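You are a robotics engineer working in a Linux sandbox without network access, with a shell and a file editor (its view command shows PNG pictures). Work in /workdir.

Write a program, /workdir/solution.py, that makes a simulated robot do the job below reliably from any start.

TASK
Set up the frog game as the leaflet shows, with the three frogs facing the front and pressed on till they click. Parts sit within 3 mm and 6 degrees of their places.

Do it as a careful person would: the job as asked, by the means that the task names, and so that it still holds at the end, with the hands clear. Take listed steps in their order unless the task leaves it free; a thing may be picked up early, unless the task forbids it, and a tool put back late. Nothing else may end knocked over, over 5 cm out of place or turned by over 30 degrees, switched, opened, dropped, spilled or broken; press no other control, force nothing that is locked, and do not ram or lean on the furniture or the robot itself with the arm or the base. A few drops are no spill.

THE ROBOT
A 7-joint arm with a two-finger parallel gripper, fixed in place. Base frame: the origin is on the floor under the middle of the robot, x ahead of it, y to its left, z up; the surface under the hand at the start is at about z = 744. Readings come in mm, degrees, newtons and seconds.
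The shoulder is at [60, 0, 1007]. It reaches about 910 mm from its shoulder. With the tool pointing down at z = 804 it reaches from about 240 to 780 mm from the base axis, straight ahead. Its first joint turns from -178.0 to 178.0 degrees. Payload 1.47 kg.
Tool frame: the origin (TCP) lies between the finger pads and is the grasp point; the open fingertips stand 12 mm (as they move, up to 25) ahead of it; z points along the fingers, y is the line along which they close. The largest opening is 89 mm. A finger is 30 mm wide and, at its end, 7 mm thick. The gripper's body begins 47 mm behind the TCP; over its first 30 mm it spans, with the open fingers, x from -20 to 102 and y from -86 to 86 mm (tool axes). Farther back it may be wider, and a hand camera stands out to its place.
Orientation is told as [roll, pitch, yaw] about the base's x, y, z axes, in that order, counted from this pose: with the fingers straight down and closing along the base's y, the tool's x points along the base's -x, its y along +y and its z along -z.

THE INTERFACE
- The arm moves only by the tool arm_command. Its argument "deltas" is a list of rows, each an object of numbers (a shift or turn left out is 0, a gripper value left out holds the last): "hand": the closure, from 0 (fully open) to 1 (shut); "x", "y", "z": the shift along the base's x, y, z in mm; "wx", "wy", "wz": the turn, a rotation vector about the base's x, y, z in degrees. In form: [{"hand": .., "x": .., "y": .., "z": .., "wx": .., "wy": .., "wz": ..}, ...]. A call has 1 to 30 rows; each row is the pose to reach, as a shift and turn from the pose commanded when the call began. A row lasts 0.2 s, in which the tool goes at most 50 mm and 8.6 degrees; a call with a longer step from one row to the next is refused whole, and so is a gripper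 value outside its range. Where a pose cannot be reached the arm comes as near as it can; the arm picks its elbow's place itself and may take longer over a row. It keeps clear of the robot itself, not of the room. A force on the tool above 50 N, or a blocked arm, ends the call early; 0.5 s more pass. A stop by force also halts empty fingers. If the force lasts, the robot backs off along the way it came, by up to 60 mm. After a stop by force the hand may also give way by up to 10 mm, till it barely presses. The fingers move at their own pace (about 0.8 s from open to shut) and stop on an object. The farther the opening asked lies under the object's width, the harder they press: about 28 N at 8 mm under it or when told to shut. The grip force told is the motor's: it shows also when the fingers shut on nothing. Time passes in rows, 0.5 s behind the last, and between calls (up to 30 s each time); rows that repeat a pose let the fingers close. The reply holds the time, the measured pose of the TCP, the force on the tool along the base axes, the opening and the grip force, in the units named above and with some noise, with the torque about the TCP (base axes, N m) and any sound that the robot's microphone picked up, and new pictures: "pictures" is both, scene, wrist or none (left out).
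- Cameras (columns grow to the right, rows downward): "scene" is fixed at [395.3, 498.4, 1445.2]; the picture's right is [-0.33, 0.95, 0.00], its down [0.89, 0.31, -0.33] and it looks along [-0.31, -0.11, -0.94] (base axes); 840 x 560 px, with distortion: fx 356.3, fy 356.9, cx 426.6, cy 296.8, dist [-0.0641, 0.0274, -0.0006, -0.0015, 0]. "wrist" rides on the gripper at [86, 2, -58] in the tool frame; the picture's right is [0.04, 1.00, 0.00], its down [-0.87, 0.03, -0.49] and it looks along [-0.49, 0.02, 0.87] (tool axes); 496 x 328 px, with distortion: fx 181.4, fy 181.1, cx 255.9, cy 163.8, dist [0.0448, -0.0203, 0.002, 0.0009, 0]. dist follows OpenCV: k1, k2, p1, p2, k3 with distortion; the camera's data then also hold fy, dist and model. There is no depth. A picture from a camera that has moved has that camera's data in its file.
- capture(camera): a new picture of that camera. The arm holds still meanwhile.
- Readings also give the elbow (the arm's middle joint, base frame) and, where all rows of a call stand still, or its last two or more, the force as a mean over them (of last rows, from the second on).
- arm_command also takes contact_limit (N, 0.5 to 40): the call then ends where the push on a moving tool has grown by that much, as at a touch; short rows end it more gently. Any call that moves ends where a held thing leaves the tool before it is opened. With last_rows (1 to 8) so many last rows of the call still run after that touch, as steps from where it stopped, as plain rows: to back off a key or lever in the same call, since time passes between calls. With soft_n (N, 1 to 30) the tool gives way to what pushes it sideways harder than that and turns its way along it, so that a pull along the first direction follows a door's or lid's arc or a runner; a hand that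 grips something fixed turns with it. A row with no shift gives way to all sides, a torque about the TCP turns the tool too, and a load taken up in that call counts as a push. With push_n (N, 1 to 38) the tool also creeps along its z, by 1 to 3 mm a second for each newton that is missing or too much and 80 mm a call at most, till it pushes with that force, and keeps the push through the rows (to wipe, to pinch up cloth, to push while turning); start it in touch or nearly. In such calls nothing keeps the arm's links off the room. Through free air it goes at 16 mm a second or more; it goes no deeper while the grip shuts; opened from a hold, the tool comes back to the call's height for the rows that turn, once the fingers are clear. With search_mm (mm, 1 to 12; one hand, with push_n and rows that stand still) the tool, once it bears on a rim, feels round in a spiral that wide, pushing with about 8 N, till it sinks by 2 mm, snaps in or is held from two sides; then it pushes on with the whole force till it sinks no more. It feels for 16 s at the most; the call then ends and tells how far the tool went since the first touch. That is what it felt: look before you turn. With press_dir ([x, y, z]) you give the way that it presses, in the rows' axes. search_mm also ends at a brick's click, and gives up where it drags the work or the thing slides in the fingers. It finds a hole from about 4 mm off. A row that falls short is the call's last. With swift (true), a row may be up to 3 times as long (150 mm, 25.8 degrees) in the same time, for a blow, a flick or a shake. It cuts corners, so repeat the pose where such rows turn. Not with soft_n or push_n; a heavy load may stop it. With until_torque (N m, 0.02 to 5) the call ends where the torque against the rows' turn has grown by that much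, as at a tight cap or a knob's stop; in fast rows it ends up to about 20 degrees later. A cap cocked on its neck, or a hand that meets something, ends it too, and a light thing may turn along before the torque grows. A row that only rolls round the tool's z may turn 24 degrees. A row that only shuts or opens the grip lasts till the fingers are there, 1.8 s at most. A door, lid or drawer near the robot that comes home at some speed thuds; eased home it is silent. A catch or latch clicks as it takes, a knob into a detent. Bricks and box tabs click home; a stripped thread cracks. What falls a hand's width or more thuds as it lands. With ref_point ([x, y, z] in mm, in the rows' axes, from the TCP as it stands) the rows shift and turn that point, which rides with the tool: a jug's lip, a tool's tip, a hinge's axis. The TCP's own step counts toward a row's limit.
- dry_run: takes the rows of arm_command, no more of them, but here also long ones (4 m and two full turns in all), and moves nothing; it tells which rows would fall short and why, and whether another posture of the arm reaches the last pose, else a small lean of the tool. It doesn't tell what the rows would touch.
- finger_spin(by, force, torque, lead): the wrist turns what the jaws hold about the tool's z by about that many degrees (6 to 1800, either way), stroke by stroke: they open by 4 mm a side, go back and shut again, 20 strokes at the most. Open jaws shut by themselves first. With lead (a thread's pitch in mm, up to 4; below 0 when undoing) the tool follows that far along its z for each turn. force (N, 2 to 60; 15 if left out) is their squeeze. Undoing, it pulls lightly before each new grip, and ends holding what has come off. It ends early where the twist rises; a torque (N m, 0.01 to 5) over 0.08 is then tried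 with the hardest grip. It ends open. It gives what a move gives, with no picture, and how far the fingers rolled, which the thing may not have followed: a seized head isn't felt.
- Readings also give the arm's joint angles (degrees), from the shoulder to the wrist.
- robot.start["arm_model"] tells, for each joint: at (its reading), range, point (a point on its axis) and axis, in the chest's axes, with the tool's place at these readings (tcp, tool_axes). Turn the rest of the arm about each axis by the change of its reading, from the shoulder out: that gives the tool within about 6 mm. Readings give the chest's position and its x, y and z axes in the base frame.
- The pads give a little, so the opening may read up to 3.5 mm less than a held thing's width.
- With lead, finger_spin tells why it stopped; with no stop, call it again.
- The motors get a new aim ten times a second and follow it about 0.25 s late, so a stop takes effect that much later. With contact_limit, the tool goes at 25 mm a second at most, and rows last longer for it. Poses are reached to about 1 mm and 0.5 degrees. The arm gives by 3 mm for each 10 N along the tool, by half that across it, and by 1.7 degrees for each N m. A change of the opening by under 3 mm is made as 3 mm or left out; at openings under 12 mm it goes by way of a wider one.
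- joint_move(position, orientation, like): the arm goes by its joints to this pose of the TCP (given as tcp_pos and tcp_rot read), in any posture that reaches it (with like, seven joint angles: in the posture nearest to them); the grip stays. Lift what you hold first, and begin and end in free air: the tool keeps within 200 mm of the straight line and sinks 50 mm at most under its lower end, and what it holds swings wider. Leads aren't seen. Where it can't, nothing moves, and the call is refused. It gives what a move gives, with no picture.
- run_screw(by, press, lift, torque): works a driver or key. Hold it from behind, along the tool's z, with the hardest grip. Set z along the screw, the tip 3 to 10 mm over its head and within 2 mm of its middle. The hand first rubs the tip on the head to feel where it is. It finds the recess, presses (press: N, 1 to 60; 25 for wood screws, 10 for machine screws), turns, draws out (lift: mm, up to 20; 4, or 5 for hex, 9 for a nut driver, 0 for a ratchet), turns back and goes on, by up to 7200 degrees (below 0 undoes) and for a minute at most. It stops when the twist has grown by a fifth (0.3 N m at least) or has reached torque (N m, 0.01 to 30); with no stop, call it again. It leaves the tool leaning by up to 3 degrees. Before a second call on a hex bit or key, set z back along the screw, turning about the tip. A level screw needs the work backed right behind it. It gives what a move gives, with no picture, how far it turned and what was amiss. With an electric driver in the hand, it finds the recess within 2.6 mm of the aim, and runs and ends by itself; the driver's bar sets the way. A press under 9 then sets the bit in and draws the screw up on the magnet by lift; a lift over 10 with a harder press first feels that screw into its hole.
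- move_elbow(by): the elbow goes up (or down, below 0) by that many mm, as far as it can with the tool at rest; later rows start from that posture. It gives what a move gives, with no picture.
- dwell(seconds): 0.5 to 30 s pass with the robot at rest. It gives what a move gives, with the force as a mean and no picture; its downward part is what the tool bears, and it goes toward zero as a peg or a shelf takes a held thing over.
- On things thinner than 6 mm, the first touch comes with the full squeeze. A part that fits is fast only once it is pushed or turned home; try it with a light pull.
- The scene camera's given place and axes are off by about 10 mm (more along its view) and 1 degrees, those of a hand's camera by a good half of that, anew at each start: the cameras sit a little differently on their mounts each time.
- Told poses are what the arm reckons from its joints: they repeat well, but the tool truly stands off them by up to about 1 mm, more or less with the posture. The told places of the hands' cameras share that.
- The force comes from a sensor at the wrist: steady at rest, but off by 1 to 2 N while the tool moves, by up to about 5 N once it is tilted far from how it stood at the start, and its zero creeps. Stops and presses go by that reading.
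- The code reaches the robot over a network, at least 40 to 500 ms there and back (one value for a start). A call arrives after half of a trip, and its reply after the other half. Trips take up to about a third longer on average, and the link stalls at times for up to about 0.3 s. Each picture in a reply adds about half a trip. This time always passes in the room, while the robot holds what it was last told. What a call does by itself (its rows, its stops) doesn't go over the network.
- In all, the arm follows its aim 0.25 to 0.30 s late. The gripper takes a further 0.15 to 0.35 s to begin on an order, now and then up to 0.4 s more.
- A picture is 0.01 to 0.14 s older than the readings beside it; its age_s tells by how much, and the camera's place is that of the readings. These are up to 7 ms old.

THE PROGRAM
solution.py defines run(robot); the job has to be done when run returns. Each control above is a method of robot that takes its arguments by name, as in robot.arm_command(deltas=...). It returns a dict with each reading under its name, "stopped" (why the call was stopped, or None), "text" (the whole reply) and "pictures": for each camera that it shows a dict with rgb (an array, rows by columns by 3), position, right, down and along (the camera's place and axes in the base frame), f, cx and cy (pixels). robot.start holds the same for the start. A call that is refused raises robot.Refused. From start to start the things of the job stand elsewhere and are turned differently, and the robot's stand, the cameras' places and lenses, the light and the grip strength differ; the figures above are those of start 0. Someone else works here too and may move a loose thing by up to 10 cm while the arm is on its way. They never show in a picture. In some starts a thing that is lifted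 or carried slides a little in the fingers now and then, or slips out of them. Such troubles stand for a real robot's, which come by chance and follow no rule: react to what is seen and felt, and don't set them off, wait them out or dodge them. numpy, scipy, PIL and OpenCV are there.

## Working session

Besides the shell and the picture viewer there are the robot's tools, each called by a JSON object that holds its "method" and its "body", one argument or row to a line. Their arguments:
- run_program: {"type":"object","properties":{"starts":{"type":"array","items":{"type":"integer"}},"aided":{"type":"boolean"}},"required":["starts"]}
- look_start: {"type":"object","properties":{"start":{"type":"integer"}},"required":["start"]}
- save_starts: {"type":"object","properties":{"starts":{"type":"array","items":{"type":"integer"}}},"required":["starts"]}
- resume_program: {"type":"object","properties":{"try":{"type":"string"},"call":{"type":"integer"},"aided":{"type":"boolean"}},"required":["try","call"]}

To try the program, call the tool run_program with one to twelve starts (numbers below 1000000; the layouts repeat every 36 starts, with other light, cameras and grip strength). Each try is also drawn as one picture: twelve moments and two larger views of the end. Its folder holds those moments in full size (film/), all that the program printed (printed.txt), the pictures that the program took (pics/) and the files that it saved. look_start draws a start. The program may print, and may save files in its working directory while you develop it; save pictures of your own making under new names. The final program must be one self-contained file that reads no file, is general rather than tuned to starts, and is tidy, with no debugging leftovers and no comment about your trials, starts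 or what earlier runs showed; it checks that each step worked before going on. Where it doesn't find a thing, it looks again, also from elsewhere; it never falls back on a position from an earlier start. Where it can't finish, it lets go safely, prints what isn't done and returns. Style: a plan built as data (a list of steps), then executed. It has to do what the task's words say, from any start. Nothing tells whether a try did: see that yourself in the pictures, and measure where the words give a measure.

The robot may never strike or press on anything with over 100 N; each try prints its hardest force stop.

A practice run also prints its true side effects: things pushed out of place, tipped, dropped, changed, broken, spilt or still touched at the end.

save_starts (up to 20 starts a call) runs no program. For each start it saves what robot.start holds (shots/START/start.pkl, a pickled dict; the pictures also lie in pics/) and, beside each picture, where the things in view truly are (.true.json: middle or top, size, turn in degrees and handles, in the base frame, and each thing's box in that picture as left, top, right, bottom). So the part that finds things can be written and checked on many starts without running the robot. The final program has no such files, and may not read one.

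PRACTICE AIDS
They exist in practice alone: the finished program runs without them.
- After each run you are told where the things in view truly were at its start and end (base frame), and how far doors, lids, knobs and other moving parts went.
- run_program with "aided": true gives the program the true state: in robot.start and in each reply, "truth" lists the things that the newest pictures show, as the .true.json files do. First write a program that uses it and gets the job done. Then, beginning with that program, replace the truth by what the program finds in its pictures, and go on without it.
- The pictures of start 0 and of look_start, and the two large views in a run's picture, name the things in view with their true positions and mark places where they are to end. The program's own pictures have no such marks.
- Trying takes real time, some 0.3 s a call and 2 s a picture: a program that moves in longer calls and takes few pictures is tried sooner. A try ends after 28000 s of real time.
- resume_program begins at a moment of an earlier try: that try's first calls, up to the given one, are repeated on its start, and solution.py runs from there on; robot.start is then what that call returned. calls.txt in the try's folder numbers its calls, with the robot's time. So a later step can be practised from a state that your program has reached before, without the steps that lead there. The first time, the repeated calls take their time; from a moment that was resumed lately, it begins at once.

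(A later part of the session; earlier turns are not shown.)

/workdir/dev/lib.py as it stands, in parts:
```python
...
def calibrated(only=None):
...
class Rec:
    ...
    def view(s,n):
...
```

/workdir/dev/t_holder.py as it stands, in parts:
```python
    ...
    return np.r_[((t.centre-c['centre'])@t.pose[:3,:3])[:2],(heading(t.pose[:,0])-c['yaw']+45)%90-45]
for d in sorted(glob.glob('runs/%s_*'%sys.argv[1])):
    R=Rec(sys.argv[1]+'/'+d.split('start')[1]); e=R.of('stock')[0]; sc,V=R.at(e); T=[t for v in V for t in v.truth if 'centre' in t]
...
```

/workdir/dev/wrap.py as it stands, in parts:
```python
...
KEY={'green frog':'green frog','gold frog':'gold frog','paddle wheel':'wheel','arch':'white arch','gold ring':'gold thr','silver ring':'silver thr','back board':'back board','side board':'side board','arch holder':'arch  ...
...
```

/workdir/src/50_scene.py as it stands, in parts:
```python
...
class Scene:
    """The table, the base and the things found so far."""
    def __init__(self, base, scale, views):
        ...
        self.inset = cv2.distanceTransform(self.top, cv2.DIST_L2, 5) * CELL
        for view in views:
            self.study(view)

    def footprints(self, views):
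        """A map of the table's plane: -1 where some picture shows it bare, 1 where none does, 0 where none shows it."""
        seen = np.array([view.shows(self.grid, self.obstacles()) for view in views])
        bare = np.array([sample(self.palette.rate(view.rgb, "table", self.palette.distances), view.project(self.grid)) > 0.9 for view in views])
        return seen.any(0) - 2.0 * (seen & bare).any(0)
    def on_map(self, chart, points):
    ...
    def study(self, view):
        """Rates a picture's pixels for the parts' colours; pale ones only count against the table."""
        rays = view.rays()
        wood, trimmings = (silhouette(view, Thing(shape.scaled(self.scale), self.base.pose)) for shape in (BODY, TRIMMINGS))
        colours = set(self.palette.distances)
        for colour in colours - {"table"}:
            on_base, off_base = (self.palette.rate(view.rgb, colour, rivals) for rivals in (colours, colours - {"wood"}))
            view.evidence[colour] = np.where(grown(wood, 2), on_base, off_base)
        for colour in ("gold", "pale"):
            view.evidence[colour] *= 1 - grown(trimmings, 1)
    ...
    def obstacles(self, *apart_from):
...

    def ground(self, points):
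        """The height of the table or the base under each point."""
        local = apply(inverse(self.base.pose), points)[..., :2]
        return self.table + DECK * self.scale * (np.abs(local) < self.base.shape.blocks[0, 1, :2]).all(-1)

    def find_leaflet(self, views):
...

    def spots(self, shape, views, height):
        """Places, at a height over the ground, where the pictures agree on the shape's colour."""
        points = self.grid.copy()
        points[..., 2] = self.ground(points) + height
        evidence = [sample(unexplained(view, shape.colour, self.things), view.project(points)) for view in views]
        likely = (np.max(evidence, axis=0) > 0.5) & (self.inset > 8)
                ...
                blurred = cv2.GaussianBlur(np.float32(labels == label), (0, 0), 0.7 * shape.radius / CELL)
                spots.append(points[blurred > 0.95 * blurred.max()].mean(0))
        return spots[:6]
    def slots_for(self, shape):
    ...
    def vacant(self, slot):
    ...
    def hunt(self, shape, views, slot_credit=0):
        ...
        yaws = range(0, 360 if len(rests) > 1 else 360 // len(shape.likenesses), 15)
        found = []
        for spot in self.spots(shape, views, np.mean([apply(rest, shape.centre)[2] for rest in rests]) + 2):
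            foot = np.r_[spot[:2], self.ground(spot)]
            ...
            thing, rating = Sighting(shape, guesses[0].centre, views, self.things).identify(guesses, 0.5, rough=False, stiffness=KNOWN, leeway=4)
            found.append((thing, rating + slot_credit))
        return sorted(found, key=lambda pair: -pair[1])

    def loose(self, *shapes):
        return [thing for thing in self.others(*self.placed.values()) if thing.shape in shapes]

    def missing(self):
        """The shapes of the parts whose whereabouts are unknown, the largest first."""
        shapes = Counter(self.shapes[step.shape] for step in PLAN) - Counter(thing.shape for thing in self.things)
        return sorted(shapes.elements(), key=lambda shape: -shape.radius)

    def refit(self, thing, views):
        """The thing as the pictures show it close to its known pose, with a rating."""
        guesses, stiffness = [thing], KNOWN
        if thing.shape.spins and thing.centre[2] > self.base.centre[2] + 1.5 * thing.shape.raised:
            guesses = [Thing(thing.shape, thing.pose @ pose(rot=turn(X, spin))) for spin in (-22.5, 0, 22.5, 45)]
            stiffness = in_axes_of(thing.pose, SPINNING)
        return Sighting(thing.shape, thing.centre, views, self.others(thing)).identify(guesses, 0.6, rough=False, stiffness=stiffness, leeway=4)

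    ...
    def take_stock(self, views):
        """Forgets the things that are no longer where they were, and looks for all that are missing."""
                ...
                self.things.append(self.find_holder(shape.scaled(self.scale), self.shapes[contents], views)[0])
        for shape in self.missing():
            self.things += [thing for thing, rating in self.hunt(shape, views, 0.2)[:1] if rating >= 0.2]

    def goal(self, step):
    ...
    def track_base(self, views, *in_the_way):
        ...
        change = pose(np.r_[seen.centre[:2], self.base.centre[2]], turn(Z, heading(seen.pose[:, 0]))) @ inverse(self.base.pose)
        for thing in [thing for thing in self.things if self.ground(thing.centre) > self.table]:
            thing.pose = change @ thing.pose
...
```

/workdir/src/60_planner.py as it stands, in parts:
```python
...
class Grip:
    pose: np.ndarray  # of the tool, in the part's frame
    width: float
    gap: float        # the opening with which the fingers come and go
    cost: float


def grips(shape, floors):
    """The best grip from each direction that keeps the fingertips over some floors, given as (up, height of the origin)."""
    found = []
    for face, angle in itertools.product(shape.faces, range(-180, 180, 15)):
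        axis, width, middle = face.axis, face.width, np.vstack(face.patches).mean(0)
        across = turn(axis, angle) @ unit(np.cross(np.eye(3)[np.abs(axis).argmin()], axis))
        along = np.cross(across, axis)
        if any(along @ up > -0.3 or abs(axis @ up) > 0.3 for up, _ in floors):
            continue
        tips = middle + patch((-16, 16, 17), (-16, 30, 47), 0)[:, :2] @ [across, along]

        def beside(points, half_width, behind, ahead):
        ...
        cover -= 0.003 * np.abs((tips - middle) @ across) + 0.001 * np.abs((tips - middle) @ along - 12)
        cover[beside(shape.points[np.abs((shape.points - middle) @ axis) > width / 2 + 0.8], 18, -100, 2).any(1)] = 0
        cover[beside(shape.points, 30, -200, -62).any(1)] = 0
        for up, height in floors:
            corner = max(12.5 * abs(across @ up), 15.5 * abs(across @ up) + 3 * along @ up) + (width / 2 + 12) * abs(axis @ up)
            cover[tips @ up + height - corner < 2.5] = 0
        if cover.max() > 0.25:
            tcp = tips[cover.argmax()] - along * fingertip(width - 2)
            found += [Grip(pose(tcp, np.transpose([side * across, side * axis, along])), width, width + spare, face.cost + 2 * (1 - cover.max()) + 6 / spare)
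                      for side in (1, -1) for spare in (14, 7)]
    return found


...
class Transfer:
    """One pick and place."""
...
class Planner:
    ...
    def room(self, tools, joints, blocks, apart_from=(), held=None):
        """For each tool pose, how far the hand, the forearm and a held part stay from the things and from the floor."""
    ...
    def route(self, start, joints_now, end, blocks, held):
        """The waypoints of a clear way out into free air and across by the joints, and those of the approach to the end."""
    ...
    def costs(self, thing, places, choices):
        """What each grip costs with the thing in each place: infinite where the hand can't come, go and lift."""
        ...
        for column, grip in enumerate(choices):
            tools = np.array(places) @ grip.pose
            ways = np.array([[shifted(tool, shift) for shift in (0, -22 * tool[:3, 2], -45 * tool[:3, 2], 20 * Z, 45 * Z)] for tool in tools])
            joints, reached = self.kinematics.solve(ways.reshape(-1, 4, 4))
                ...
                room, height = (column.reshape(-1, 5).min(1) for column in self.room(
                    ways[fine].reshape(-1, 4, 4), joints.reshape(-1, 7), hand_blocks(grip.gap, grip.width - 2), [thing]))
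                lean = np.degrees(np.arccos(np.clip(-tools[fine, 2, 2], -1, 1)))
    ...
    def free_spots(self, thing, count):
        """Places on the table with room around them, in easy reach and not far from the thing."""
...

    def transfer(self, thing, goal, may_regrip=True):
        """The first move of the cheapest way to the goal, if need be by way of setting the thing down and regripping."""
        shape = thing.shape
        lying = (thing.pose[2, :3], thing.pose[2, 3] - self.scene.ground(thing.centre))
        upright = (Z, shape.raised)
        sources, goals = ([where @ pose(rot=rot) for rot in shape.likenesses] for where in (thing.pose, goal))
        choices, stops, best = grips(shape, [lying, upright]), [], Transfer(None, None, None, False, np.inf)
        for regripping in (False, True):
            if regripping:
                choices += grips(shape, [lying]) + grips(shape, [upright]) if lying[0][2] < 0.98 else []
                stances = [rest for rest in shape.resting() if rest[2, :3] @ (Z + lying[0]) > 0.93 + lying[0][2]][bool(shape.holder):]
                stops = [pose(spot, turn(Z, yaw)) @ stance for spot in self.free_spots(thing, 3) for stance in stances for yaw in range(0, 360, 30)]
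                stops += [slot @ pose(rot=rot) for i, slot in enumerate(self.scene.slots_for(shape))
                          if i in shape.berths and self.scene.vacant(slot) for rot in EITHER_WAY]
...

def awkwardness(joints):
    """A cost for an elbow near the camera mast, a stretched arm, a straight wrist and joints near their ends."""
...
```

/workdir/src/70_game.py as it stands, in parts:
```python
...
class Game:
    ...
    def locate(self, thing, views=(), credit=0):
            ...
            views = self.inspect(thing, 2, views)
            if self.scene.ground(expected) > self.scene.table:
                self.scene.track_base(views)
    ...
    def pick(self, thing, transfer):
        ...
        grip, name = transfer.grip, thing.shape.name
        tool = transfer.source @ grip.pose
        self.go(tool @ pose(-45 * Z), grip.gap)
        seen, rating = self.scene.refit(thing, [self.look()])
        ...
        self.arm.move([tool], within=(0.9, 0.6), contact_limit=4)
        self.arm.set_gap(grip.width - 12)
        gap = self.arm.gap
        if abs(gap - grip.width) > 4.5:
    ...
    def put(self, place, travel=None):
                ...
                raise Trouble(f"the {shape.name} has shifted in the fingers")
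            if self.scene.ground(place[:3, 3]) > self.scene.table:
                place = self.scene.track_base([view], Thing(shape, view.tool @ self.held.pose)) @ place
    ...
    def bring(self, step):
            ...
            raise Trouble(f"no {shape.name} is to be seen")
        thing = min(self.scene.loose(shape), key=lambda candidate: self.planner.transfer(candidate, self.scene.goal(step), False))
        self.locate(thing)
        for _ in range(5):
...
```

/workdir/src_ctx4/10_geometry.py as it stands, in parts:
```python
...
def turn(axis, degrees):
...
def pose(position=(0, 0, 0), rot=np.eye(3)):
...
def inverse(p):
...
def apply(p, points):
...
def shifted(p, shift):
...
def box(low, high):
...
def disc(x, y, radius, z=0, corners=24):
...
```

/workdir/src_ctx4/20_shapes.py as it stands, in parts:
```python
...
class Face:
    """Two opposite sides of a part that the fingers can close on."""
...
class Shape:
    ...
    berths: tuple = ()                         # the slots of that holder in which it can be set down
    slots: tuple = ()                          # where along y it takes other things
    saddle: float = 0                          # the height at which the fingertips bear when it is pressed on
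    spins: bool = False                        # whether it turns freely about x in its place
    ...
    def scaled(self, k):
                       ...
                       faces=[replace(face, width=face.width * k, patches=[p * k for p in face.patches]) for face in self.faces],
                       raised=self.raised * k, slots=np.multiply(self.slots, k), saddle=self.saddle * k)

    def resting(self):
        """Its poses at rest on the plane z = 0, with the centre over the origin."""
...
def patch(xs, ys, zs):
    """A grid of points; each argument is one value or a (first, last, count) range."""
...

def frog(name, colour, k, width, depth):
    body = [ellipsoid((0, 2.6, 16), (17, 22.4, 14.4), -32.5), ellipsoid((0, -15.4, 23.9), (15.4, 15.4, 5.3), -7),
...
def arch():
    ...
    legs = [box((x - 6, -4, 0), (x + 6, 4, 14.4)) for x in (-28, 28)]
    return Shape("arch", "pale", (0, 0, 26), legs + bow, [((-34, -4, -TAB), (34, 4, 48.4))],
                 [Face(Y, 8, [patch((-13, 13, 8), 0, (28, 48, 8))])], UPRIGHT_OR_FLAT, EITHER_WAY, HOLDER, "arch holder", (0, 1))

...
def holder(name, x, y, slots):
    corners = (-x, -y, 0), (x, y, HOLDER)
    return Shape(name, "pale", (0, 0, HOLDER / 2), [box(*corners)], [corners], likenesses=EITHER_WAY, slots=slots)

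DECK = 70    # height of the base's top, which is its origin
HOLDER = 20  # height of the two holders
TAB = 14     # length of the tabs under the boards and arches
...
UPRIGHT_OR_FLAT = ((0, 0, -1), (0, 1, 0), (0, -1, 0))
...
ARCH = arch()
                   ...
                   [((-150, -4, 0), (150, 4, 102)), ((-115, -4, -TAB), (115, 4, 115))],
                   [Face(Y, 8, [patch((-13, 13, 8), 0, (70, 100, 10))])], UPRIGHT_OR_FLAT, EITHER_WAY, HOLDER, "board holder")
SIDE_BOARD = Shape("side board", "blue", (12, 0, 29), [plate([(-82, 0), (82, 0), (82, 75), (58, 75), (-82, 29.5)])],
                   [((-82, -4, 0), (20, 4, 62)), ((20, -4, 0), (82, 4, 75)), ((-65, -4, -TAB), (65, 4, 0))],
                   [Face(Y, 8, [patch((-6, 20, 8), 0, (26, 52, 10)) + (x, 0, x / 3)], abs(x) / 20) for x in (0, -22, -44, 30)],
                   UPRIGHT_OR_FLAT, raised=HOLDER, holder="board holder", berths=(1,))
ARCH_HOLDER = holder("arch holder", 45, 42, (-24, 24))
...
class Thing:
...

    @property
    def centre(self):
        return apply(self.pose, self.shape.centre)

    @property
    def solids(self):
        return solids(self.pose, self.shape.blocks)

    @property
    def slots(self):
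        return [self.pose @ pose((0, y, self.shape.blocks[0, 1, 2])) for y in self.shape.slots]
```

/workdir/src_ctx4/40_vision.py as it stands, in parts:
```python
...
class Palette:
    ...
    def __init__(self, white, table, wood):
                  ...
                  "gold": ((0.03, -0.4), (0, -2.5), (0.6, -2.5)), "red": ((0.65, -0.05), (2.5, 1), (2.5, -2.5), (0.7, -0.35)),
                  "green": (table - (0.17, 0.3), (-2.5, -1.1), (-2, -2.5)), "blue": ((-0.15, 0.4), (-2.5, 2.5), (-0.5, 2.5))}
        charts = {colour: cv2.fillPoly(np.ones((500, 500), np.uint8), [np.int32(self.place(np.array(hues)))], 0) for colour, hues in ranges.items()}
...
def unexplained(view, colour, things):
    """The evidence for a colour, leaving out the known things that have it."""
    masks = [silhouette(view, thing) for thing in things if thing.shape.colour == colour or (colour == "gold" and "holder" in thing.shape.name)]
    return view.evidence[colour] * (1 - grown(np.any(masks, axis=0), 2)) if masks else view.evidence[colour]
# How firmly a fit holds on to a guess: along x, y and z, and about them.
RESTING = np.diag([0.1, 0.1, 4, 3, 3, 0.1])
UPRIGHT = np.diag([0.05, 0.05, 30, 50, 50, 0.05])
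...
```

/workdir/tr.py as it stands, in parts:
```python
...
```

View /workdir/v/a.png

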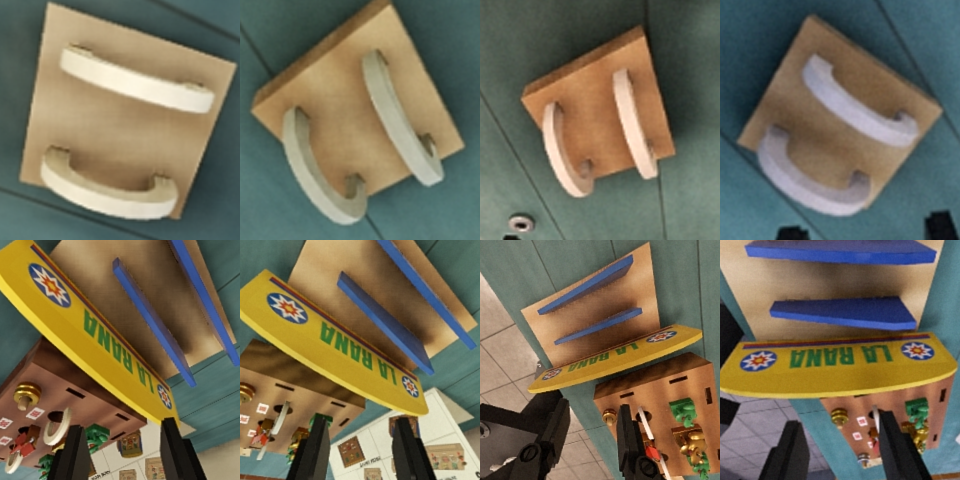

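```bash
cd /workdir && cat > /tmp/p.py <<'E'
from dev.ed import sub
sub('src/20_shapes.py',
('''    slots: tuple = ()                          # where along y it takes other things
''','''    brim: tuple = (0, 0, 0)                    # x, z and slope of its top edge, where it is taken when it lies flat
    slots: tuple = ()                          # where along y it takes other things
'''),
('''raised=self.raised * k, slots''','''raised=self.raised * k, brim=np.multiply(self.brim, (k, k, 1)), slots'''),
('''def frog(name''','''def tabs(offset, width):
    return [Face(X, width, [patch(x, (-3.5, 3.5, 8), (-TAB, -2, 7))], 3) for x in (-offset, offset)]


def frog(name'''),
('''[Face(Y, 8, [patch((-13, 13, 8), 0, (28, 48, 8))])], UPRIGHT_OR_FLAT, EITHER_WAY, HOLDER, "arch holder", (0, 1))''',
'''[Face(Y, 8, [patch((-13, 13, 8), 0, (28, 48, 8))]), Face(X, 68, [patch(0, (-3.5, 3.5, 8), (0, 20, 8))], 4)],
                 UPRIGHT_OR_FLAT, EITHER_WAY, HOLDER, "arch holder", (0, 1), (0, 48.4, 0))'''),
('''return Shape(name, "pale", (0, 0, HOLDER / 2)''','''return Shape(name, "maple", (0, 0, HOLDER / 2)'''),
('''[Face(Y, 8, [patch((-13, 13, 8), 0, (70, 100, 10))])], UPRIGHT_OR_FLAT, EITHER_WAY, HOLDER, "board holder")''',
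'''[Face(Y, 8, [patch((-13, 13, 8), 0, (70, 100, 10))])] + tabs(90, 40),
                   UPRIGHT_OR_FLAT, EITHER_WAY, HOLDER, "board holder", brim=(0, 115, 0))'''),
('''abs(x) / 20) for x in (0, -22, -44, 30)],''','''abs(x) / 20) for x in (0, -22, -44, 30)] + tabs(50, 30),'''),
('''berths=(1,))''','''berths=(1,), brim=(8, 58.7, 18))'''))
sub('src/40_vision.py',
('''"green": (table - (0.17, 0.3), (-2.5, -1.1), (-2, -2.5)), "blue": ((-0.15, 0.4), (-2.5, 2.5), (-0.5, 2.5))}''',
'''"green": (table - (0.17, 0.3), (-2.5, -1.1), (-2, -2.5)), "blue": ((-0.15, 0.4), (-2.5, 2.5), (-0.5, 2.5)),
                  "maple": ((0.07, -0.1), (0.03, -0.2), (0.05, -0.33), (0.3, -0.3), (0.3, -0.12))}'''),
(''' if thing.shape.colour == colour or (colour == "gold" and "holder" in thing.shape.name)]''',''' if thing.shape.colour == colour]'''),
('''RESTING = np''','''FREE = np.diag([0.05] * 6)
RESTING = np'''))
sub('src/50_scene.py',
('''        """Rates a picture's pixels for the parts' colours; pale ones only count against the table."""
        rays = view.rays()
        wood, trimmings = (silhouette(view, Thing(shape.scaled(self.scale), self.base.pose)) for shape in (BODY, TRIMMINGS))
        colours = set(self.palette.distances)
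        for colour in colours - {"table"}:
            on_base, off_base = (self.palette.rate(view.rgb, colour, rivals) for rivals in (colours, colours - {"wood"}))
            view.evidence[colour] = np.where(grown(wood, 2), on_base, off_base)
''','''        """Rates a picture's pixels for the things' colours against what lies behind them; pale ones only count over the table."""
        rays = view.rays()
        wood, trimmings = (silhouette(view, Thing(shape.scaled(self.scale), self.base.pose)) for shape in (BODY, TRIMMINGS))
        grounds = {"maple": sum((silhouette(view, thing) for thing in self.holders), 0 * wood), "wood": wood}
        rivals = set(self.palette.distances) - set(grounds)
        for colour in set(self.palette.distances) - {"table"}:
            view.evidence[colour] = self.palette.rate(view.rgb, colour, rivals)
            for ground, mask in grounds.items():
                np.copyto(view.evidence[colour], self.palette.rate(view.rgb, colour, rivals | {ground}), where=grown(mask, 2) > 0)
'''),
('''self.palette.rate(view.rgb, "table", self.palette.distances)''','''self.palette.rate(view.rgb, "table", self.palette.distances)'''),
('''    def ground(self, points):
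        """The height of the table or the base under each point."""
        local = apply(inverse(self.base.pose), points)[..., :2]
        return self.table + DECK * self.scale * (np.abs(local) < self.base.shape.blocks[0, 1, :2]).all(-1)
''','''    @property
    def holders(self):
        return [thing for thing in self.things if thing.slots]

    def ground(self, points):
        """The height of the table, the base or the holder under each point."""
        return self.table + sum(np.ptp(thing.shape.blocks[0, :, 2]) * thing.is_under(points) for thing in [self.base] + self.holders)
'''),
('''    def spots(self, shape, views, height):
        """Places, at a height over the ground, where the pictures agree on the shape's colour."""
        points = self.grid.copy()
        points[..., 2] = self.ground(points) + height
''','''    def spots(self, shape, views, heights):
        """Places on a map of heights where the pictures agree on the shape's colour, each with its area."""
        points = np.dstack([self.grid[..., :2], heights])
'''),
('''spots.append(points[blurred > 0.95 * blurred.max()].mean(0))''','''spots.append((points[blurred > 0.95 * blurred.max()].mean(0), areas[label]))'''),
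('''        for spot in self.spots(shape, views, np.mean(''','''        for spot, _ in self.spots(shape, views, self.ground(self.grid) + np.mean('''),
('''            found.append((thing, rating + slot_credit))
        return sorted(found, key=lambda pair: -pair[1])
''','''            found.append((thing, rating + slot_credit))
        if all(rating < 0.4 for _, rating in found):
            found += self.hunt_askew(shape, views)
        return sorted(found, key=lambda pair: -pair[1])

    def hunt_askew(self, shape, views):
        """Finds a part that has come to rest anyhow, on or against other things."""
        ground, found = self.ground(self.grid), []
        spots = [spot for height in range(8, 150, 14) for spot in self.spots(shape, views, np.maximum(self.table + height, ground + 4))]
        while spots and len(found) < 2:
            spot, _ = max(spots, key=lambda pair: pair[1])
            spots = [pair for pair in spots if np.linalg.norm((pair[0] - spot)[:2]) > shape.radius]
            guesses = [Thing(shape, pose(spot, rot) @ pose(-shape.centre)) for rot in Rotation.random(700, 0).as_matrix()]
            thing, rating = Sighting(shape, spot, views, self.things).identify(guesses, stiffness=FREE)
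            points = apply(thing.pose, shape.points)
            found.append((thing, (rating - 0.1) * np.all(points[:, 2] > self.table - 3)))
        return found
'''),
('''        for shape in self.missing():
''','''        for view in views:
            self.study(view)
        for shape in self.missing():
'''),
('''if self.ground(thing.centre) > self.table]''','''if self.base.is_under(thing.centre)]'''))
sub('src/20_shapes.py',
('''        return [self.pose @ pose((0, y, self.shape.blocks[0, 1, 2])) for y in self.shape.slots]
''','''        return [self.pose @ pose((0, y, self.shape.blocks[0, 1, 2])) for y in self.shape.slots]

    def is_under(self, points):
        return (np.abs(apply(inverse(self.pose), points)[..., :2]) < self.shape.blocks[0, 1, :2]).all(-1)
'''))
sub('src/60_planner.py',
('''    pose: np.ndarray  # of the tool, in the part's frame
    width: float
    gap: float        # the opening with which the fingers come and go
    cost: float


def grips(shape, floors):
    """The best grip from each direction that keeps the fingertips over some floors, given as (up, height of the origin)."""
''','''    pose: np.ndarray          # of the tool, in the part's frame
    width: float
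    gap: float                # the opening with which the fingers come and go
    cost: float
    scoop: np.ndarray = None  # where the tool starts if it has to tip the part up first

    def on(self, place):
        """Where the open hand goes for a part in that place."""
        return place @ (self.pose if self.scoop is None or place[2, 2] > 0.9 else self.scoop)


def grips(shape, floors, makeshift=False):
    """The best grip from each direction that keeps the fingertips over some floors, given as (up, height of the origin).

    Makeshift grips may also be slanted, shallow or off to one side.
    """
'''),
('''abs(axis @ up) > 0.3 for up''','''abs(axis @ up) > 0.3 + makeshift for up'''),
('''        cover[beside(shape.points[np.abs((shape.points - middle) @ axis) > width / 2 + 0.8], 18, -100, 2).any(1)] = 0
        cover[beside(shape.points, 30, -200, -62).any(1)] = 0
''','''        cover[beside(bulk[np.abs((bulk - middle) @ axis) > width / 2 + 0.8], 18, -100, 2).any(1)] = 0
        cover[beside(bulk, 30, -200, -62).any(1)] = 0
'''),
('''    found = []
    for face, angle''','''    found, bulk = [], np.vstack([shape.points] + [box(*shape.blocks[0])] * bool(shape.holder))
    for face, angle'''),
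('''        if cover.max() > 0.25:
            tcp = tips[cover.argmax()] - along * fingertip(width - 2)
            found += [Grip(pose(tcp, np.transpose([side * across, side * axis, along])), width, width + spare, face.cost + 2 * (1 - cover.max()) + 6 / spare)
                      for side in (1, -1) for spare in (14, 7)]
    return found
''','''        leanings = (0 * along, across, -across, -along)[:1 + 3 * makeshift] * int(cover.max() > 0.25)
        for i in {np.where(cover > 0.25, cover + 0.04 * tips @ leaning, -np.inf).argmax() for leaning in leanings}:
            tool = pose(tips[i] - along * fingertip(width - 2), np.transpose([across, axis, along]))
            found += [Grip(tool @ pose(rot=rot), width, width + spare, face.cost + 2 * (1 - cover[i]) + 6 / spare) for rot in EITHER_WAY for spare in (14, 7)]
    return found


def brims(shape):
    """Frames on a flat part's top edge, with z pointing out and y to either side."""
    x, z, slope = shape.brim
    return [pose((x, 0, z), turn(Y, -slope) @ rot) for rot in EITHER_WAY]


def scoops(shape):
    """Grips for a flat part whose top edge stands over a ledge: one finger goes under it at a slant and tips it up."""
    width, gap, depth, slant = shape.faces[0].width, 36, 15, 33
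    tools = [pose((fingertip(gap) - depth) * Z, DOWN @ rot) for rot in EITHER_WAY]
    under = pose(-width / 2 * Y, turn(X, -slant)) @ pose((gap / 2 - 2.5) * Y)
    return [Grip(brim @ tool, width, gap, 3, brim @ under @ tool) for brim in brims(shape) for tool in tools]
'''),
('''            tools = np.array(places) @ grip.pose
''','''            tools = np.array([grip.on(place) for place in places])
'''))
s=open('src/60_planner.py').read()
a=s.index('    def transfer(self'); b=s.index('def awkwardness')
s=s[:a]+'''    def ledges(self, thing):
        """Free poses in which a flat part lies on a holder, with its top edge standing over the side."""
        for holder, yaw, brim in itertools.product(self.scene.holders, range(0, 360, 90), brims(thing.shape)):
            _, half, top = np.abs(turn(Z, yaw) @ holder.shape.blocks[0, 1])
            rim = pose(rot=turn(Z, yaw)) @ pose((0, -half - 13 - thing.shape.radius / 12, top + thing.shape.faces[0].width / 2), turn(X, 90))
            place = holder.pose @ rim @ inverse(brim)
            if clearance(solids(place[None], thing.shape.blocks), self.scene.obstacles(thing, holder))[0] > 8:
                yield place

    def stops(self, thing):
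        """Poses in which a part can be set down for a new grip."""
        shape, up = thing.shape, thing.pose[2, :3]
        if not shape.holder:
            stances = [rest for rest in shape.resting() if rest[2, :3] @ (Z + up) > 0.93 + up[2]]
            return [pose(spot, turn(Z, yaw)) @ stance for spot in self.free_spots(thing, 3) for stance in stances for yaw in range(0, 360, 30)]
        berths = [slot for i, slot in enumerate(self.scene.slots_for(shape)) if i in shape.berths and self.scene.vacant(slot)]
        return [slot @ pose(rot=rot) for slot in berths for rot in EITHER_WAY] + (list(self.ledges(thing)) if up[2] < 0.9 else [])

    def cheapest(self, thing, goal, choices, stops):
        """The first move of the cheapest way to the goal with these grips and stops."""
        sources, goals = ([where @ pose(rot=rot) for rot in thing.shape.likenesses] for where in (thing.pose, goal))
        first, taking = np.split(self.costs(thing, sources + goals + stops, choices), [len(sources)])
        giving = np.where(np.outer([place[2, 2] < 0.9 for place in goals + stops], [grip.scoop is not None for grip in choices]), np.inf, taking)
        giving[:len(goals)] += [10 * (1 + grip.pose[2, 2]) + 100 * abs(grip.pose[2, 1]) for grip in choices]
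        handling = np.array([grip.cost for grip in choices]) + 1
        to_go = np.r_[np.zeros(len(goals)), np.full(len(stops), np.inf)]
        for _ in range(3):
            by_grip = handling + (giving + to_go[:, None]).min(0)
            to_go[len(goals):] = (taking + by_grip).min(1)[len(goals):]
        source, grip = np.unravel_index((first + by_grip).argmin(), first.shape)
        end = (giving[:, grip] + to_go).argmin()
        return Transfer(sources[source], choices[grip], (goals + stops)[end], end < len(goals), first[source, grip] + by_grip[grip])

    def transfer(self, thing, goal, may_regrip=True):
        """The next move of a part: straight to the goal, else by way of a new grip, else with makeshift grips."""
        shape, best = thing.shape, Transfer(None, None, None, False, np.inf)
        floor = np.clip(apply(thing.pose, shape.points)[:, 2].min() + 2, self.scene.table, self.scene.ground(thing.centre))
        lying, upright = (thing.pose[2, :3], thing.pose[2, 3] - floor), (Z, shape.raised)
        for regrip, makeshift, good_enough in ((False, False, 6), (True, False, np.inf), (True, True, np.inf))[:1 + 2 * may_regrip]:
            choices = grips(shape, [lying, upright], makeshift)
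            if regrip and thing.pose[2, 2] < 0.98:
                choices += grips(shape, [lying], makeshift) + grips(shape, [upright]) + (scoops(shape) if shape.holder and thing.pose[2, 2] < 0.9 else [])
            if choices:
                best = self.cheapest(thing, goal, choices, self.stops(thing) if regrip else [])
            if best.cost < good_enough:
                break
        return best


'''+s[b:]
open('src/60_planner.py','w').write(s)
sub('src/70_game.py',
('''if self.scene.ground(expected) > self.scene.table:''','''if self.scene.base.is_under(expected):'''),
('''if self.scene.ground(place[:3, 3]) > self.scene.table:''','''if self.scene.base.is_under(place[:3, 3]):'''),
('''        tool = transfer.source @ grip.pose
''','''        tool = grip.on(transfer.source)
'''),
('''        self.arm.set_gap(grip.width - 12)
''','''        if grip.scoop is not None:
            tool = shifted(tool, 24 * Z + 4 * tool[:3, 2] * (1, 1, 0))
            self.arm.follow([tool], pace=5)
        self.arm.set_gap(grip.width - 12)
'''),
('''        thing = min(self.scene.loose(shape), key=lambda candidate: self.planner.transfer(candidate, self.scene.goal(step), False))
''','''        in_the_way = {thing: bool(self.scene.base.is_under(thing.centre)) for thing in self.scene.loose(shape)}
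        thing = min(in_the_way, key=lambda part: self.planner.transfer(part, self.scene.goal(step), in_the_way[part]).cost - 100 * in_the_way[part])
'''))
E
python3 -c "exec(open('/tmp/p.py').read())" && cat > dev/t_stock.py <<'E'
from dev.lib import *
def rep(n,sc,T,t0):
    E=[(t.shape.name,err(t,T)) for t in sc.things if t.shape.faces]
    print(n,[s.name for s in sc.missing()],[e for e in E if e[1]=='?' or float(e[1].split()[0][1:])>3.5],round(time.time()-t0),flush=True)
if sys.argv[1]=='old':
  for n,L,vs,base,s in calibrated():
    t0=time.time(); sc=Scene(base,s,vs); sc.take_stock(vs); rep(n,sc,L['truth'],t0)
else:
  for d in sorted(glob.glob('runs/%s_*'%sys.argv[1])):
    R=Rec(sys.argv[1]+'/'+d.split('start')[1]); e=R.of('stock')[0]; sc,V=R.at(e); T=[t for v in V for t in v.truth if 'centre' in t]
    t0=time.time(); sc.take_stock(V); rep(d[-3:],sc,T,t0)
E
(python3 -m dev.t_stock old > /tmp/old.txt 2>&1 &) ; python3 -m dev.t_stock 018 | cut -c1-200; sleep 45; cut -c1-200 /tmp/old.txt
```

```text
108 [] [] 25
109 [] [] 23
111 [] [] 21
113 [] [] 22
114 [] [] 24
115 [] [('gold frog', 'd4.1 y0 t102/99')] 28
116 [] [] 19
119 [] [] 21
120 [] [] 23
129 [] [] 27
135 [] [] 19
142 [] [] 22
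108 [] [] 27
109 [] [] 27
110 [] [] 30
111 [] [] 27
113 [] [] 27
114 [] [] 26
116 [] [] 25
120 [] [] 28
122 [] [] 28
126 [] [] 29
129 [] [] 31
130 [] [] 31
135 [] [] 21
```

```bash
cd /workdir && cat > dev/layout.py <<'E'
from dev.lib import *
from tr import truth
def layout(n,done=0):
    """scene from truth with the first `done` steps placed"""
    T=truth(n); g=lambda k:[t for t in T if k in t['name'] and 'centre' in t]
    if not g('game base'): return None,None
    b=g('game base')[0]; s=b['size'][0]/320; sc=Scene.__new__(Scene); sc.scale=s; sc.table=b['foot_top_z'][0]
    sc.shapes={st.shape:st.shape.scaled(s) for st in PLAN}
    sc.base=Thing(BASE.scaled(s),pose((*b['centre'][:2],sc.table+70*s),turn(Z,b['yaw']))); sc.things=[sc.base]; sc.placed={}
    for st in PLAN[:done]: sc.placed[st]=Thing(sc.shapes[st.shape],sc.goal(st)); sc.things.append(sc.placed[st])
    for l in g('leaflet'):
        L=LEAFLET.scaled(l['size'][0]/400); p=pose((0,0,sc.table),turn(Z,l['yaw']))@next(L.resting()); c=apply(p,L.points).mean(0); sc.things.append(Thing(L,shifted(p,np.r_[l['centre'][:2]-c[:2],0])))
    for S,h in ((ARCH_HOLDER,0),(BOARD_HOLDER,0),(ARCH,20),(BACK_BOARD,20),(SIDE_BOARD,20)):
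        k=sum(st.shape is S for st in PLAN[:done])
        sc.things+=[Thing(sc.shapes.get(S) or S.scaled(s),pose((*t['centre'][:2],sc.table+h*s),turn(Z,t['yaw']))) for t in g(KEY[S.name])[k:]]
    P=Planner(pickle.load(open(f'shots/{n}/start.pkl','rb'))); P.scene=sc; P.floor=sc.table
    return sc,P
E
cat > dev/t_ledge.py <<'E'
from dev.layout import *
for n in range(36):
    out=[]
    for done in (4,5,10,11,12):
        sc,P=layout(n,done)
        if not sc or len(sc.holders)<2: break
        st=PLAN[done]; S=sc.shapes[st.shape]
        if not sc.loose(S): continue
        t=sc.loose(S)[0]; t.pose=pose((0,0,0),turn(X,90)); L=list(P.ledges(t)); G=scoops(S); cs=[]
        for l in L:
            t.pose=l; cs.append(P.cheapest(t,sc.goal(st),G+grips(S,[(Z,20)]),[x for x in P.stops(t) if x[2,2]>.9]).cost)
        out.append('%d/%d %.0f'%(np.isfinite(cs).sum(),len(L),min(cs+[999])))
    print(n,*out,sep=' | ',flush=True)
E
time python3 -m dev.t_ledge
```

```text
0
1
2
3
4
5
6
7
8
9
10
11
12
13
14
15
16
17
18
19 | 0/4 999 | 0/10 999 | 0/4 999 | 2/8 9 | 4/14 9
20
21
22
23
24
25
26
27
28
29
30
31
32
33
34
35
real	0m29.135s
user	0m29.273s
sys	0m0.024s
```

```bash
cd /workdir && cat tr.py; python3 -c "
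from tr import truth
for n in (0,1,19): print([(t['name'][:22],'centre' in t) for t in truth(n)])"
```

```text
import json, numpy as np
def truth(s):
    out=[]
    for c in ('scene','wrist'):
        for x in json.load(open(f'/workdir/shots/{s}/pics/000_{c}.true.json'))['things']:
            if not any(o['name']==x['name'] and o['centre']==x['centre'] for o in out): out.append(x)
    return out
[('yellow back board', True), ('blue side board', True), ('blue side board', True), ('red paddle wheel', True), ('white arch', True), ('white arch', True), ('gold throwing ring', True), ('gold throwing ring', True), ('silver throwing ring', True), ('silver throwing ring', True), ('large gold frog', True), ('small green frog', True), ('small green frog', True), ('frog game base', True), ('slotted board holder', True)]
[('yellow back board', True), ('blue side board', True), ('blue side board', True), ('red paddle wheel', True), ('white arch', True), ('white arch', True), ('gold throwing ring', True), ('gold throwing ring', True), ('silver throwing ring', True), ('silver throwing ring', True), ('large gold frog', True), ('small green frog', True), ('small green frog', True), ('arch holder', True)]
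[('yellow back board', True), ('blue side board', True), ('blue side board', True), ('red paddle wheel', True), ('white arch', True), ('white arch', True), ('gold throwing ring', True), ('gold throwing ring', True), ('silver throwing ring', True), ('silver throwing ring', True), ('large gold frog', True), ('small green frog', True), ('small green frog', True), ('frog game base', True), ('slotted board holder', True), ('arch holder', True)]
```

```bash
cd /workdir && cat > dev/mk_scenes.py <<'E'
from dev.lib import *
import os
F='dev/scenes2.pkl'; S=pickle.load(open(F,'rb')) if os.path.exists(F) else {}
def keep(n,sc): S[n%36]=dict(scale=sc.scale,table=sc.table,inset=sc.inset,things=[(t.shape.name,t.shape.radius,t.pose) for t in sc.things])
for d in sorted(glob.glob('runs/0[1-9]*/rec.pkl')):
    r,n=d.split('/')[1].split('_start'); n=int(n)
    if int(r)<18 or n%36 in S: continue
    R=Rec(f'{r}/{n}'); sc,V=R.at(R.of('stock')[0]); sc.take_stock(V); keep(n,sc)
for n,L,vs,base,s in calibrated():
    if n%36 not in S: sc=Scene(base,s,vs); sc.take_stock(vs); keep(n,sc)
pickle.dump(S,open(F,'wb')); print(sorted(S))
E
cat > dev/layout.py <<'E'
from dev.lib import *
SC=pickle.load(open('dev/scenes2.pkl','rb'))
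def layout(n,done=0):
    """recorded scene with the first `done` steps placed"""
    d=SC[n]; sc=Scene.__new__(Scene); sc.scale=s=d['scale']; sc.table=d['table']; sc.inset=d['inset']
    sc.shapes={st.shape:st.shape.scaled(s) for st in PLAN}; sc.placed={}
    sc.things=[Thing(sc.shapes.get(ALL[a]) or ALL[a].scaled(r/ALL[a].radius),p.copy()) for a,r,p in d['things']]; sc.base=sc.things[0]
    sc.grid=ground_grid(np.r_[sc.base.pose[:2,3],sc.table],760)
    for st in PLAN[:done]: t=sc.loose(sc.shapes[st.shape])[0]; t.pose=sc.goal(st); sc.placed[st]=t
    P=Planner(pickle.load(open(f'shots/{n}/start.pkl','rb'))); P.scene=sc; P.floor=sc.table
    return sc,P
E
sed -i 's/for n in range(36):/for n in sorted(SC):/' dev/t_ledge.py; time python3 -m dev.mk_scenes && cat > /tmp/w.py <<'E'
from dev.layout import *
sc,P=layout(0,10); st=PLAN[10]; S=sc.shapes[st.shape]; t=sc.loose(S)[0]; t.pose=pose((0,0,0),turn(X,90))
for l in list(P.ledges(t))[::2]:
    for g in scoops(S):
        tool=g.on(l)
        if tool[2,2]>0: continue
        ways=np.array([shifted(tool,s) for s in (0,-22*tool[:3,2],-45*tool[:3,2],20*Z,45*Z)])
        q,ok=P.kinematics.solve(ways); room,h=P.room(ways,q,hand_blocks(g.gap,g.width-2),[t])
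        print(tool[:3,3].round(),tool[:3,2],ok*1,q[0].round(),room.round(1),h.round(1))
E
python3 -c "exec(open('/tmp/w.py').read())"
```

```text
[0, 1, 2, 3, 5, 6, 7, 8, 11, 12, 14, 18, 21, 22, 27, 30, 34]
[346. 315. 782.] [ 0.63 -0.55 -0.54] [1 1 1 1 1] [ 71.  30.   0. 122. -55.  71.  62.] [-38.7 -52.9 -40.4 -35.9 -16.7] [ 3.  15.  27.5 23.  48. ]
[346. 315. 782.] [ 0.63 -0.55 -0.54] [1 1 1 1 1] [  71.   30.    0.  122.  -55.   71. -118.] [-38.7 -52.9 -40.4 -35.9 -16.7] [ 3.  15.  27.5 23.  48. ]
[450. 224. 782.] [-0.63  0.55 -0.54] [1 1 1 1 1] [ 10.  41.   0. 102.  41.  84. 119.] [ 5.7 27.7 30.  16.6 30. ] [ 3.  15.  27.5 23.  48. ]
[450. 224. 782.] [-0.63  0.55 -0.54] [1 1 1 1 1] [ 10.  41.   0. 102.  41.  84. -61.] [ 5.7 27.7 30.  16.6 30. ] [ 3.  15.  27.5 23.  48. ]
real	6m14.224s
user	7m34.728s
sys	0m3.424s
```

```bash
cd /workdir && time python3 -m dev.t_ledge
```

```text
0 | 0/2 999 | 0/8 999 | 2/4 6 | 4/11 8 | 6/15 8
1 | 0/2 999 | 0/8 999 | 2/8 6 | 2/12 8 | 4/16 8
2 | 0/2 999 | 0/8 999 | 8/8 6 | 8/10 8 | 10/16 9
3 | 0/2 999 | 0/8 999 | 0/4 999 | 2/11 8 | 4/15 8
5 | 0/2 999 | 0/8 999 | 2/4 6 | 2/10 8 | 4/16 8
6 | 0/2 999 | 0/8 999 | 0/4 999 | 2/11 8 | 4/14 8
7 | 0/2 999 | 0/8 999 | 2/8 6 | 2/11 8 | 4/15 8
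8 | 0/2 999 | 0/8 999 | 2/8 6 | 2/10 8 | 4/15 8
11 | 0/2 999 | 0/8 999 | 4/8 6 | 4/12 8 | 6/16 8
12 | 0/2 999 | 0/8 999 | 2/8 6 | 2/12 8 | 4/16 8
14 | 0/2 999 | 0/8 999 | 2/8 6 | 2/12 8 | 4/16 8
18 | 0/2 999 | 0/8 999 | 0/4 999 | 2/10 8 | 4/16 8
21 | 0/2 999 | 0/8 999 | 2/8 7 | 2/10 8 | 4/14 8
22 | 0/2 999 | 0/8 999 | 2/8 6 | 2/10 8 | 4/15 8
27 | 0/2 999 | 0/8 999 | 2/8 6 | 4/10 8 | 6/15 8
30 | 0/2 999 | 0/8 999 | 2/8 7 | 2/10 9 | 4/16 9
34 | 0/2 999 | 0/8 999 | 0/4 999 | 2/10 8 | 4/15 8
real	7m47.059s
user	7m47.049s
sys	0m0.148s
```

```bash
cd /workdir && cat > /tmp/p.py <<'E'
from dev.ed import sub
sub('src/60_planner.py',
('''        for holder, yaw, brim in itertools.product(self.scene.holders, range(0, 360, 90), brims(thing.shape)):
            _, half, top = np.abs(turn(Z, yaw) @ holder.shape.blocks[0, 1])
            rim = pose(rot=turn(Z, yaw)) @ pose((0, -half - 13 - thing.shape.radius / 12, top + thing.shape.faces[0].width / 2), turn(X, 90))
            place = holder.pose @ rim @ inverse(brim)
            if clearance(solids(place[None], thing.shape.blocks), self.scene.obstacles(thing, holder))[0] > 8:
                yield place
''','''        shape = thing.shape
        brim = max(brims(shape), key=lambda frame: (thing.pose @ frame)[2, 1])
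        for holder, yaw in itertools.product(self.scene.holders, np.arange(0, 360, 22.5)):
            x, y, top = holder.shape.blocks[0, 1]
            surface = patch((-x, x, 60), (-y, y, 60), 0) @ turn(Z, yaw)
            rim = surface[np.abs(surface[:, 0]) < 16, 1].min() - 13 - shape.radius / 20
            place = holder.pose @ pose(rot=turn(Z, yaw)) @ pose((0, rim, top + shape.faces[0].width / 2), turn(X, 90)) @ inverse(brim)
            if (holder.is_under(apply(place, shape.centre) + disc(0, 0, 3 + shape.radius / 20)).all()
                    and clearance(solids(place[None], shape.blocks), self.scene.obstacles(thing, holder))[0] > 8):
                yield place
'''),
('''hand_blocks(grip.gap, grip.width - 2), [thing]))''','''blocks, [thing]))'''),
('''            tools = np.array([grip.on(place) for place in places])
''','''            tools = np.array([grip.on(place) for place in places])
            blocks = hand_blocks(grip.gap, grip.width - 2 if grip.scoop is None else grip.gap)
'''))
sub('src/20_shapes.py',('Shape("arch", "pale", (0, 0, 26)','Shape("arch", "pale", (0, 0, 24)'))
E
python3 -c "exec(open('/tmp/p.py').read())"; cat > dev/t_ledge.py <<'E'
from dev.layout import *
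rng=np.random.default_rng(0)
def check_route(P,t,tr):
    sc=P.scene; sc.things.remove(t); held=Thing(t.shape,inverse(tr.grip.pose)); a=shifted(tr.grip.on(tr.source),(t.shape.raised+20+24*(tr.grip.scoop is not None))*Z)
    try: P.route(a,P.kinematics.solve([a])[0][0],shifted(tr.destination@tr.grip.pose,44*Z),hand_blocks(tr.grip.width),held); r=''
    except NoWay: r='NOWAY'
    sc.things.append(t); return r
for n in sorted(SC)[int(sys.argv[1])::2]:
    out=[]
    for done in (5,10,11):
        sc,P=layout(n,done); st=PLAN[done]; S=sc.shapes[st.shape]; t=sc.loose(S)[0]; c=t.centre
        while 1:
            p=c+(sc.base.centre-c)*rng.uniform()+rng.normal(size=3)*70; p[2]=sc.table
            t.pose=pose(p,turn(Z,rng.uniform(0,360)))@list(S.resting())[rng.integers(1,3)]
            if clearance(solids(t.pose[None],S.blocks),sc.obstacles(t))[0]>2 and sc.on_map(sc.inset,p[None,None])[0,0]>30: break
        s=''; t0=time.time()
        for _ in range(4):
            tr=P.transfer(t,sc.goal(st)); s+=' %.0f'%tr.cost
            if np.isinf(tr.cost): break
            s+='xyz'[np.abs(tr.grip.pose[:3,1]).argmax()]+'S'*(tr.grip.scoop is not None)+check_route(P,t,tr); t.pose=tr.destination
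            if tr.final: break
        out.append(s+' (%ds)'%(time.time()-t0))
    print(n,*out,sep=' |',flush=True)
E
(python3 -m dev.t_ledge 0 > /tmp/l0.txt 2>&1 &); python3 -m dev.t_ledge 1; sleep 20; cat /tmp/l0.txt
```

```text
1 | inf (1s) | 12x 6yS (2s) | inf (2s)
3 | 14x 7yS (1s) | inf (1s) | inf (2s)
6 | 16x 6yS (1s) | 12x 6ySNOWAY (2s) | 15x 7yS (2s)
8 | 13x 6yS (2s) | inf (1s) | inf (2s)
12 | 14x 6yS (2s) | 15x 6yS (2s) | 14x 7yS (4s)
18 | inf (2s) | 13x 6yS (2s) | inf (2s)
22 | 14x 6yS (2s) | 12x 6yS (2s) | 16x 8yS (3s)
30 | inf (2s) | inf (1s) | inf (2s)
0 | inf (1s) | inf (1s) | inf (2s)
2 | 14x 6yS (1s) | 13x 6yS (2s) | inf (2s)
5 | inf (1s) | inf (1s) | inf (2s)
7 | 14x 6yS (2s) | inf (1s) | 15x 7yS (3s)
11 | inf (2s) | inf (1s) | 14x 8yS (3s)
14 | 15x 6yS (2s) | 14x 6yS (2s) | 16x 7yS (3s)
21 | inf (2s) | inf (1s) | 14x 8yS (2s)
27 | 14x 7yS (2s) | inf (1s) | 15x 7yS (3s)
```

```bash
cd /workdir && python3 - <<'E'
s=open('dev/t_ledge.py').read()
s=s.replace("            if np.isinf(tr.cost): break\n","""            if np.isinf(tr.cost):
                G=grips(S,[(t.pose[2,:3],t.pose[2,3]-sc.table)],True); L=list(P.ledges(t)); f=np.isfinite
                s+=' [clear %.0f src %d/%d ledge %s scoop %s]'%(clearance(solids(t.pose[None],S.blocks),sc.obstacles(t))[0],f(P.costs(t,[t.pose],G)).sum(),len(G),''.join(map(str,1*f(P.costs(t,L,G)).any(1))),''.join(map(str,1*f(P.costs(t,L,scoops(S))).any(1)))); break
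""")
open('dev/t_ledge.py','w').write(s)
E
python3 -m dev.t_ledge 0
```

```text
0 | inf [clear 13 src 4/20 ledge 1111 scoop 0000] (2s) | inf [clear 15 src 0/16 ledge 111111 scoop 001111] (1s) | inf [clear 9 src 0/16 ledge 1111 scoop 0011] (2s)
2 | 14x 6yS (2s) | 13x 6yS (2s) | inf [clear 12 src 0/16 ledge 1111 scoop 1111] (2s)
5 | inf [clear 7 src 12/20 ledge 1111 scoop 0000] (2s) | inf [clear 16 src 0/16 ledge 11111111 scoop 00011110] (1s) | inf [clear 30 src 0/16 ledge 1111 scoop 0001] (2s)
7 | 14x 6yS (2s) | inf [clear 30 src 0/16 ledge 1111111111111111 scoop 0000001101111110] (2s) | 15x 7yS (3s)
11 | inf [clear 6 src 0/20 ledge 1111 scoop 0011] (2s) | inf [clear 30 src 0/16 ledge 1111111111 scoop 0000111100] (1s) | 14x 8yS (3s)
14 | 15x 6yS (2s) | 14x 6yS (2s) | 16x 7yS (3s)
21 | inf [clear 7 src 0/20 ledge 1111 scoop 0000] (2s) | inf [clear 9 src 0/16 ledge 1111111111111111 scoop 0000000011110000] (2s) | 14x 8yS (2s)
27 | 14x 7yS (2s) | inf [clear 10 src 0/16 ledge 1111111111111111 scoop 0000011011111000] (2s) | 15x 7yS (3s)
34 | 14x 6yS (2s) | 12x 6yS (1s) | 15x 7yS (3s)
```

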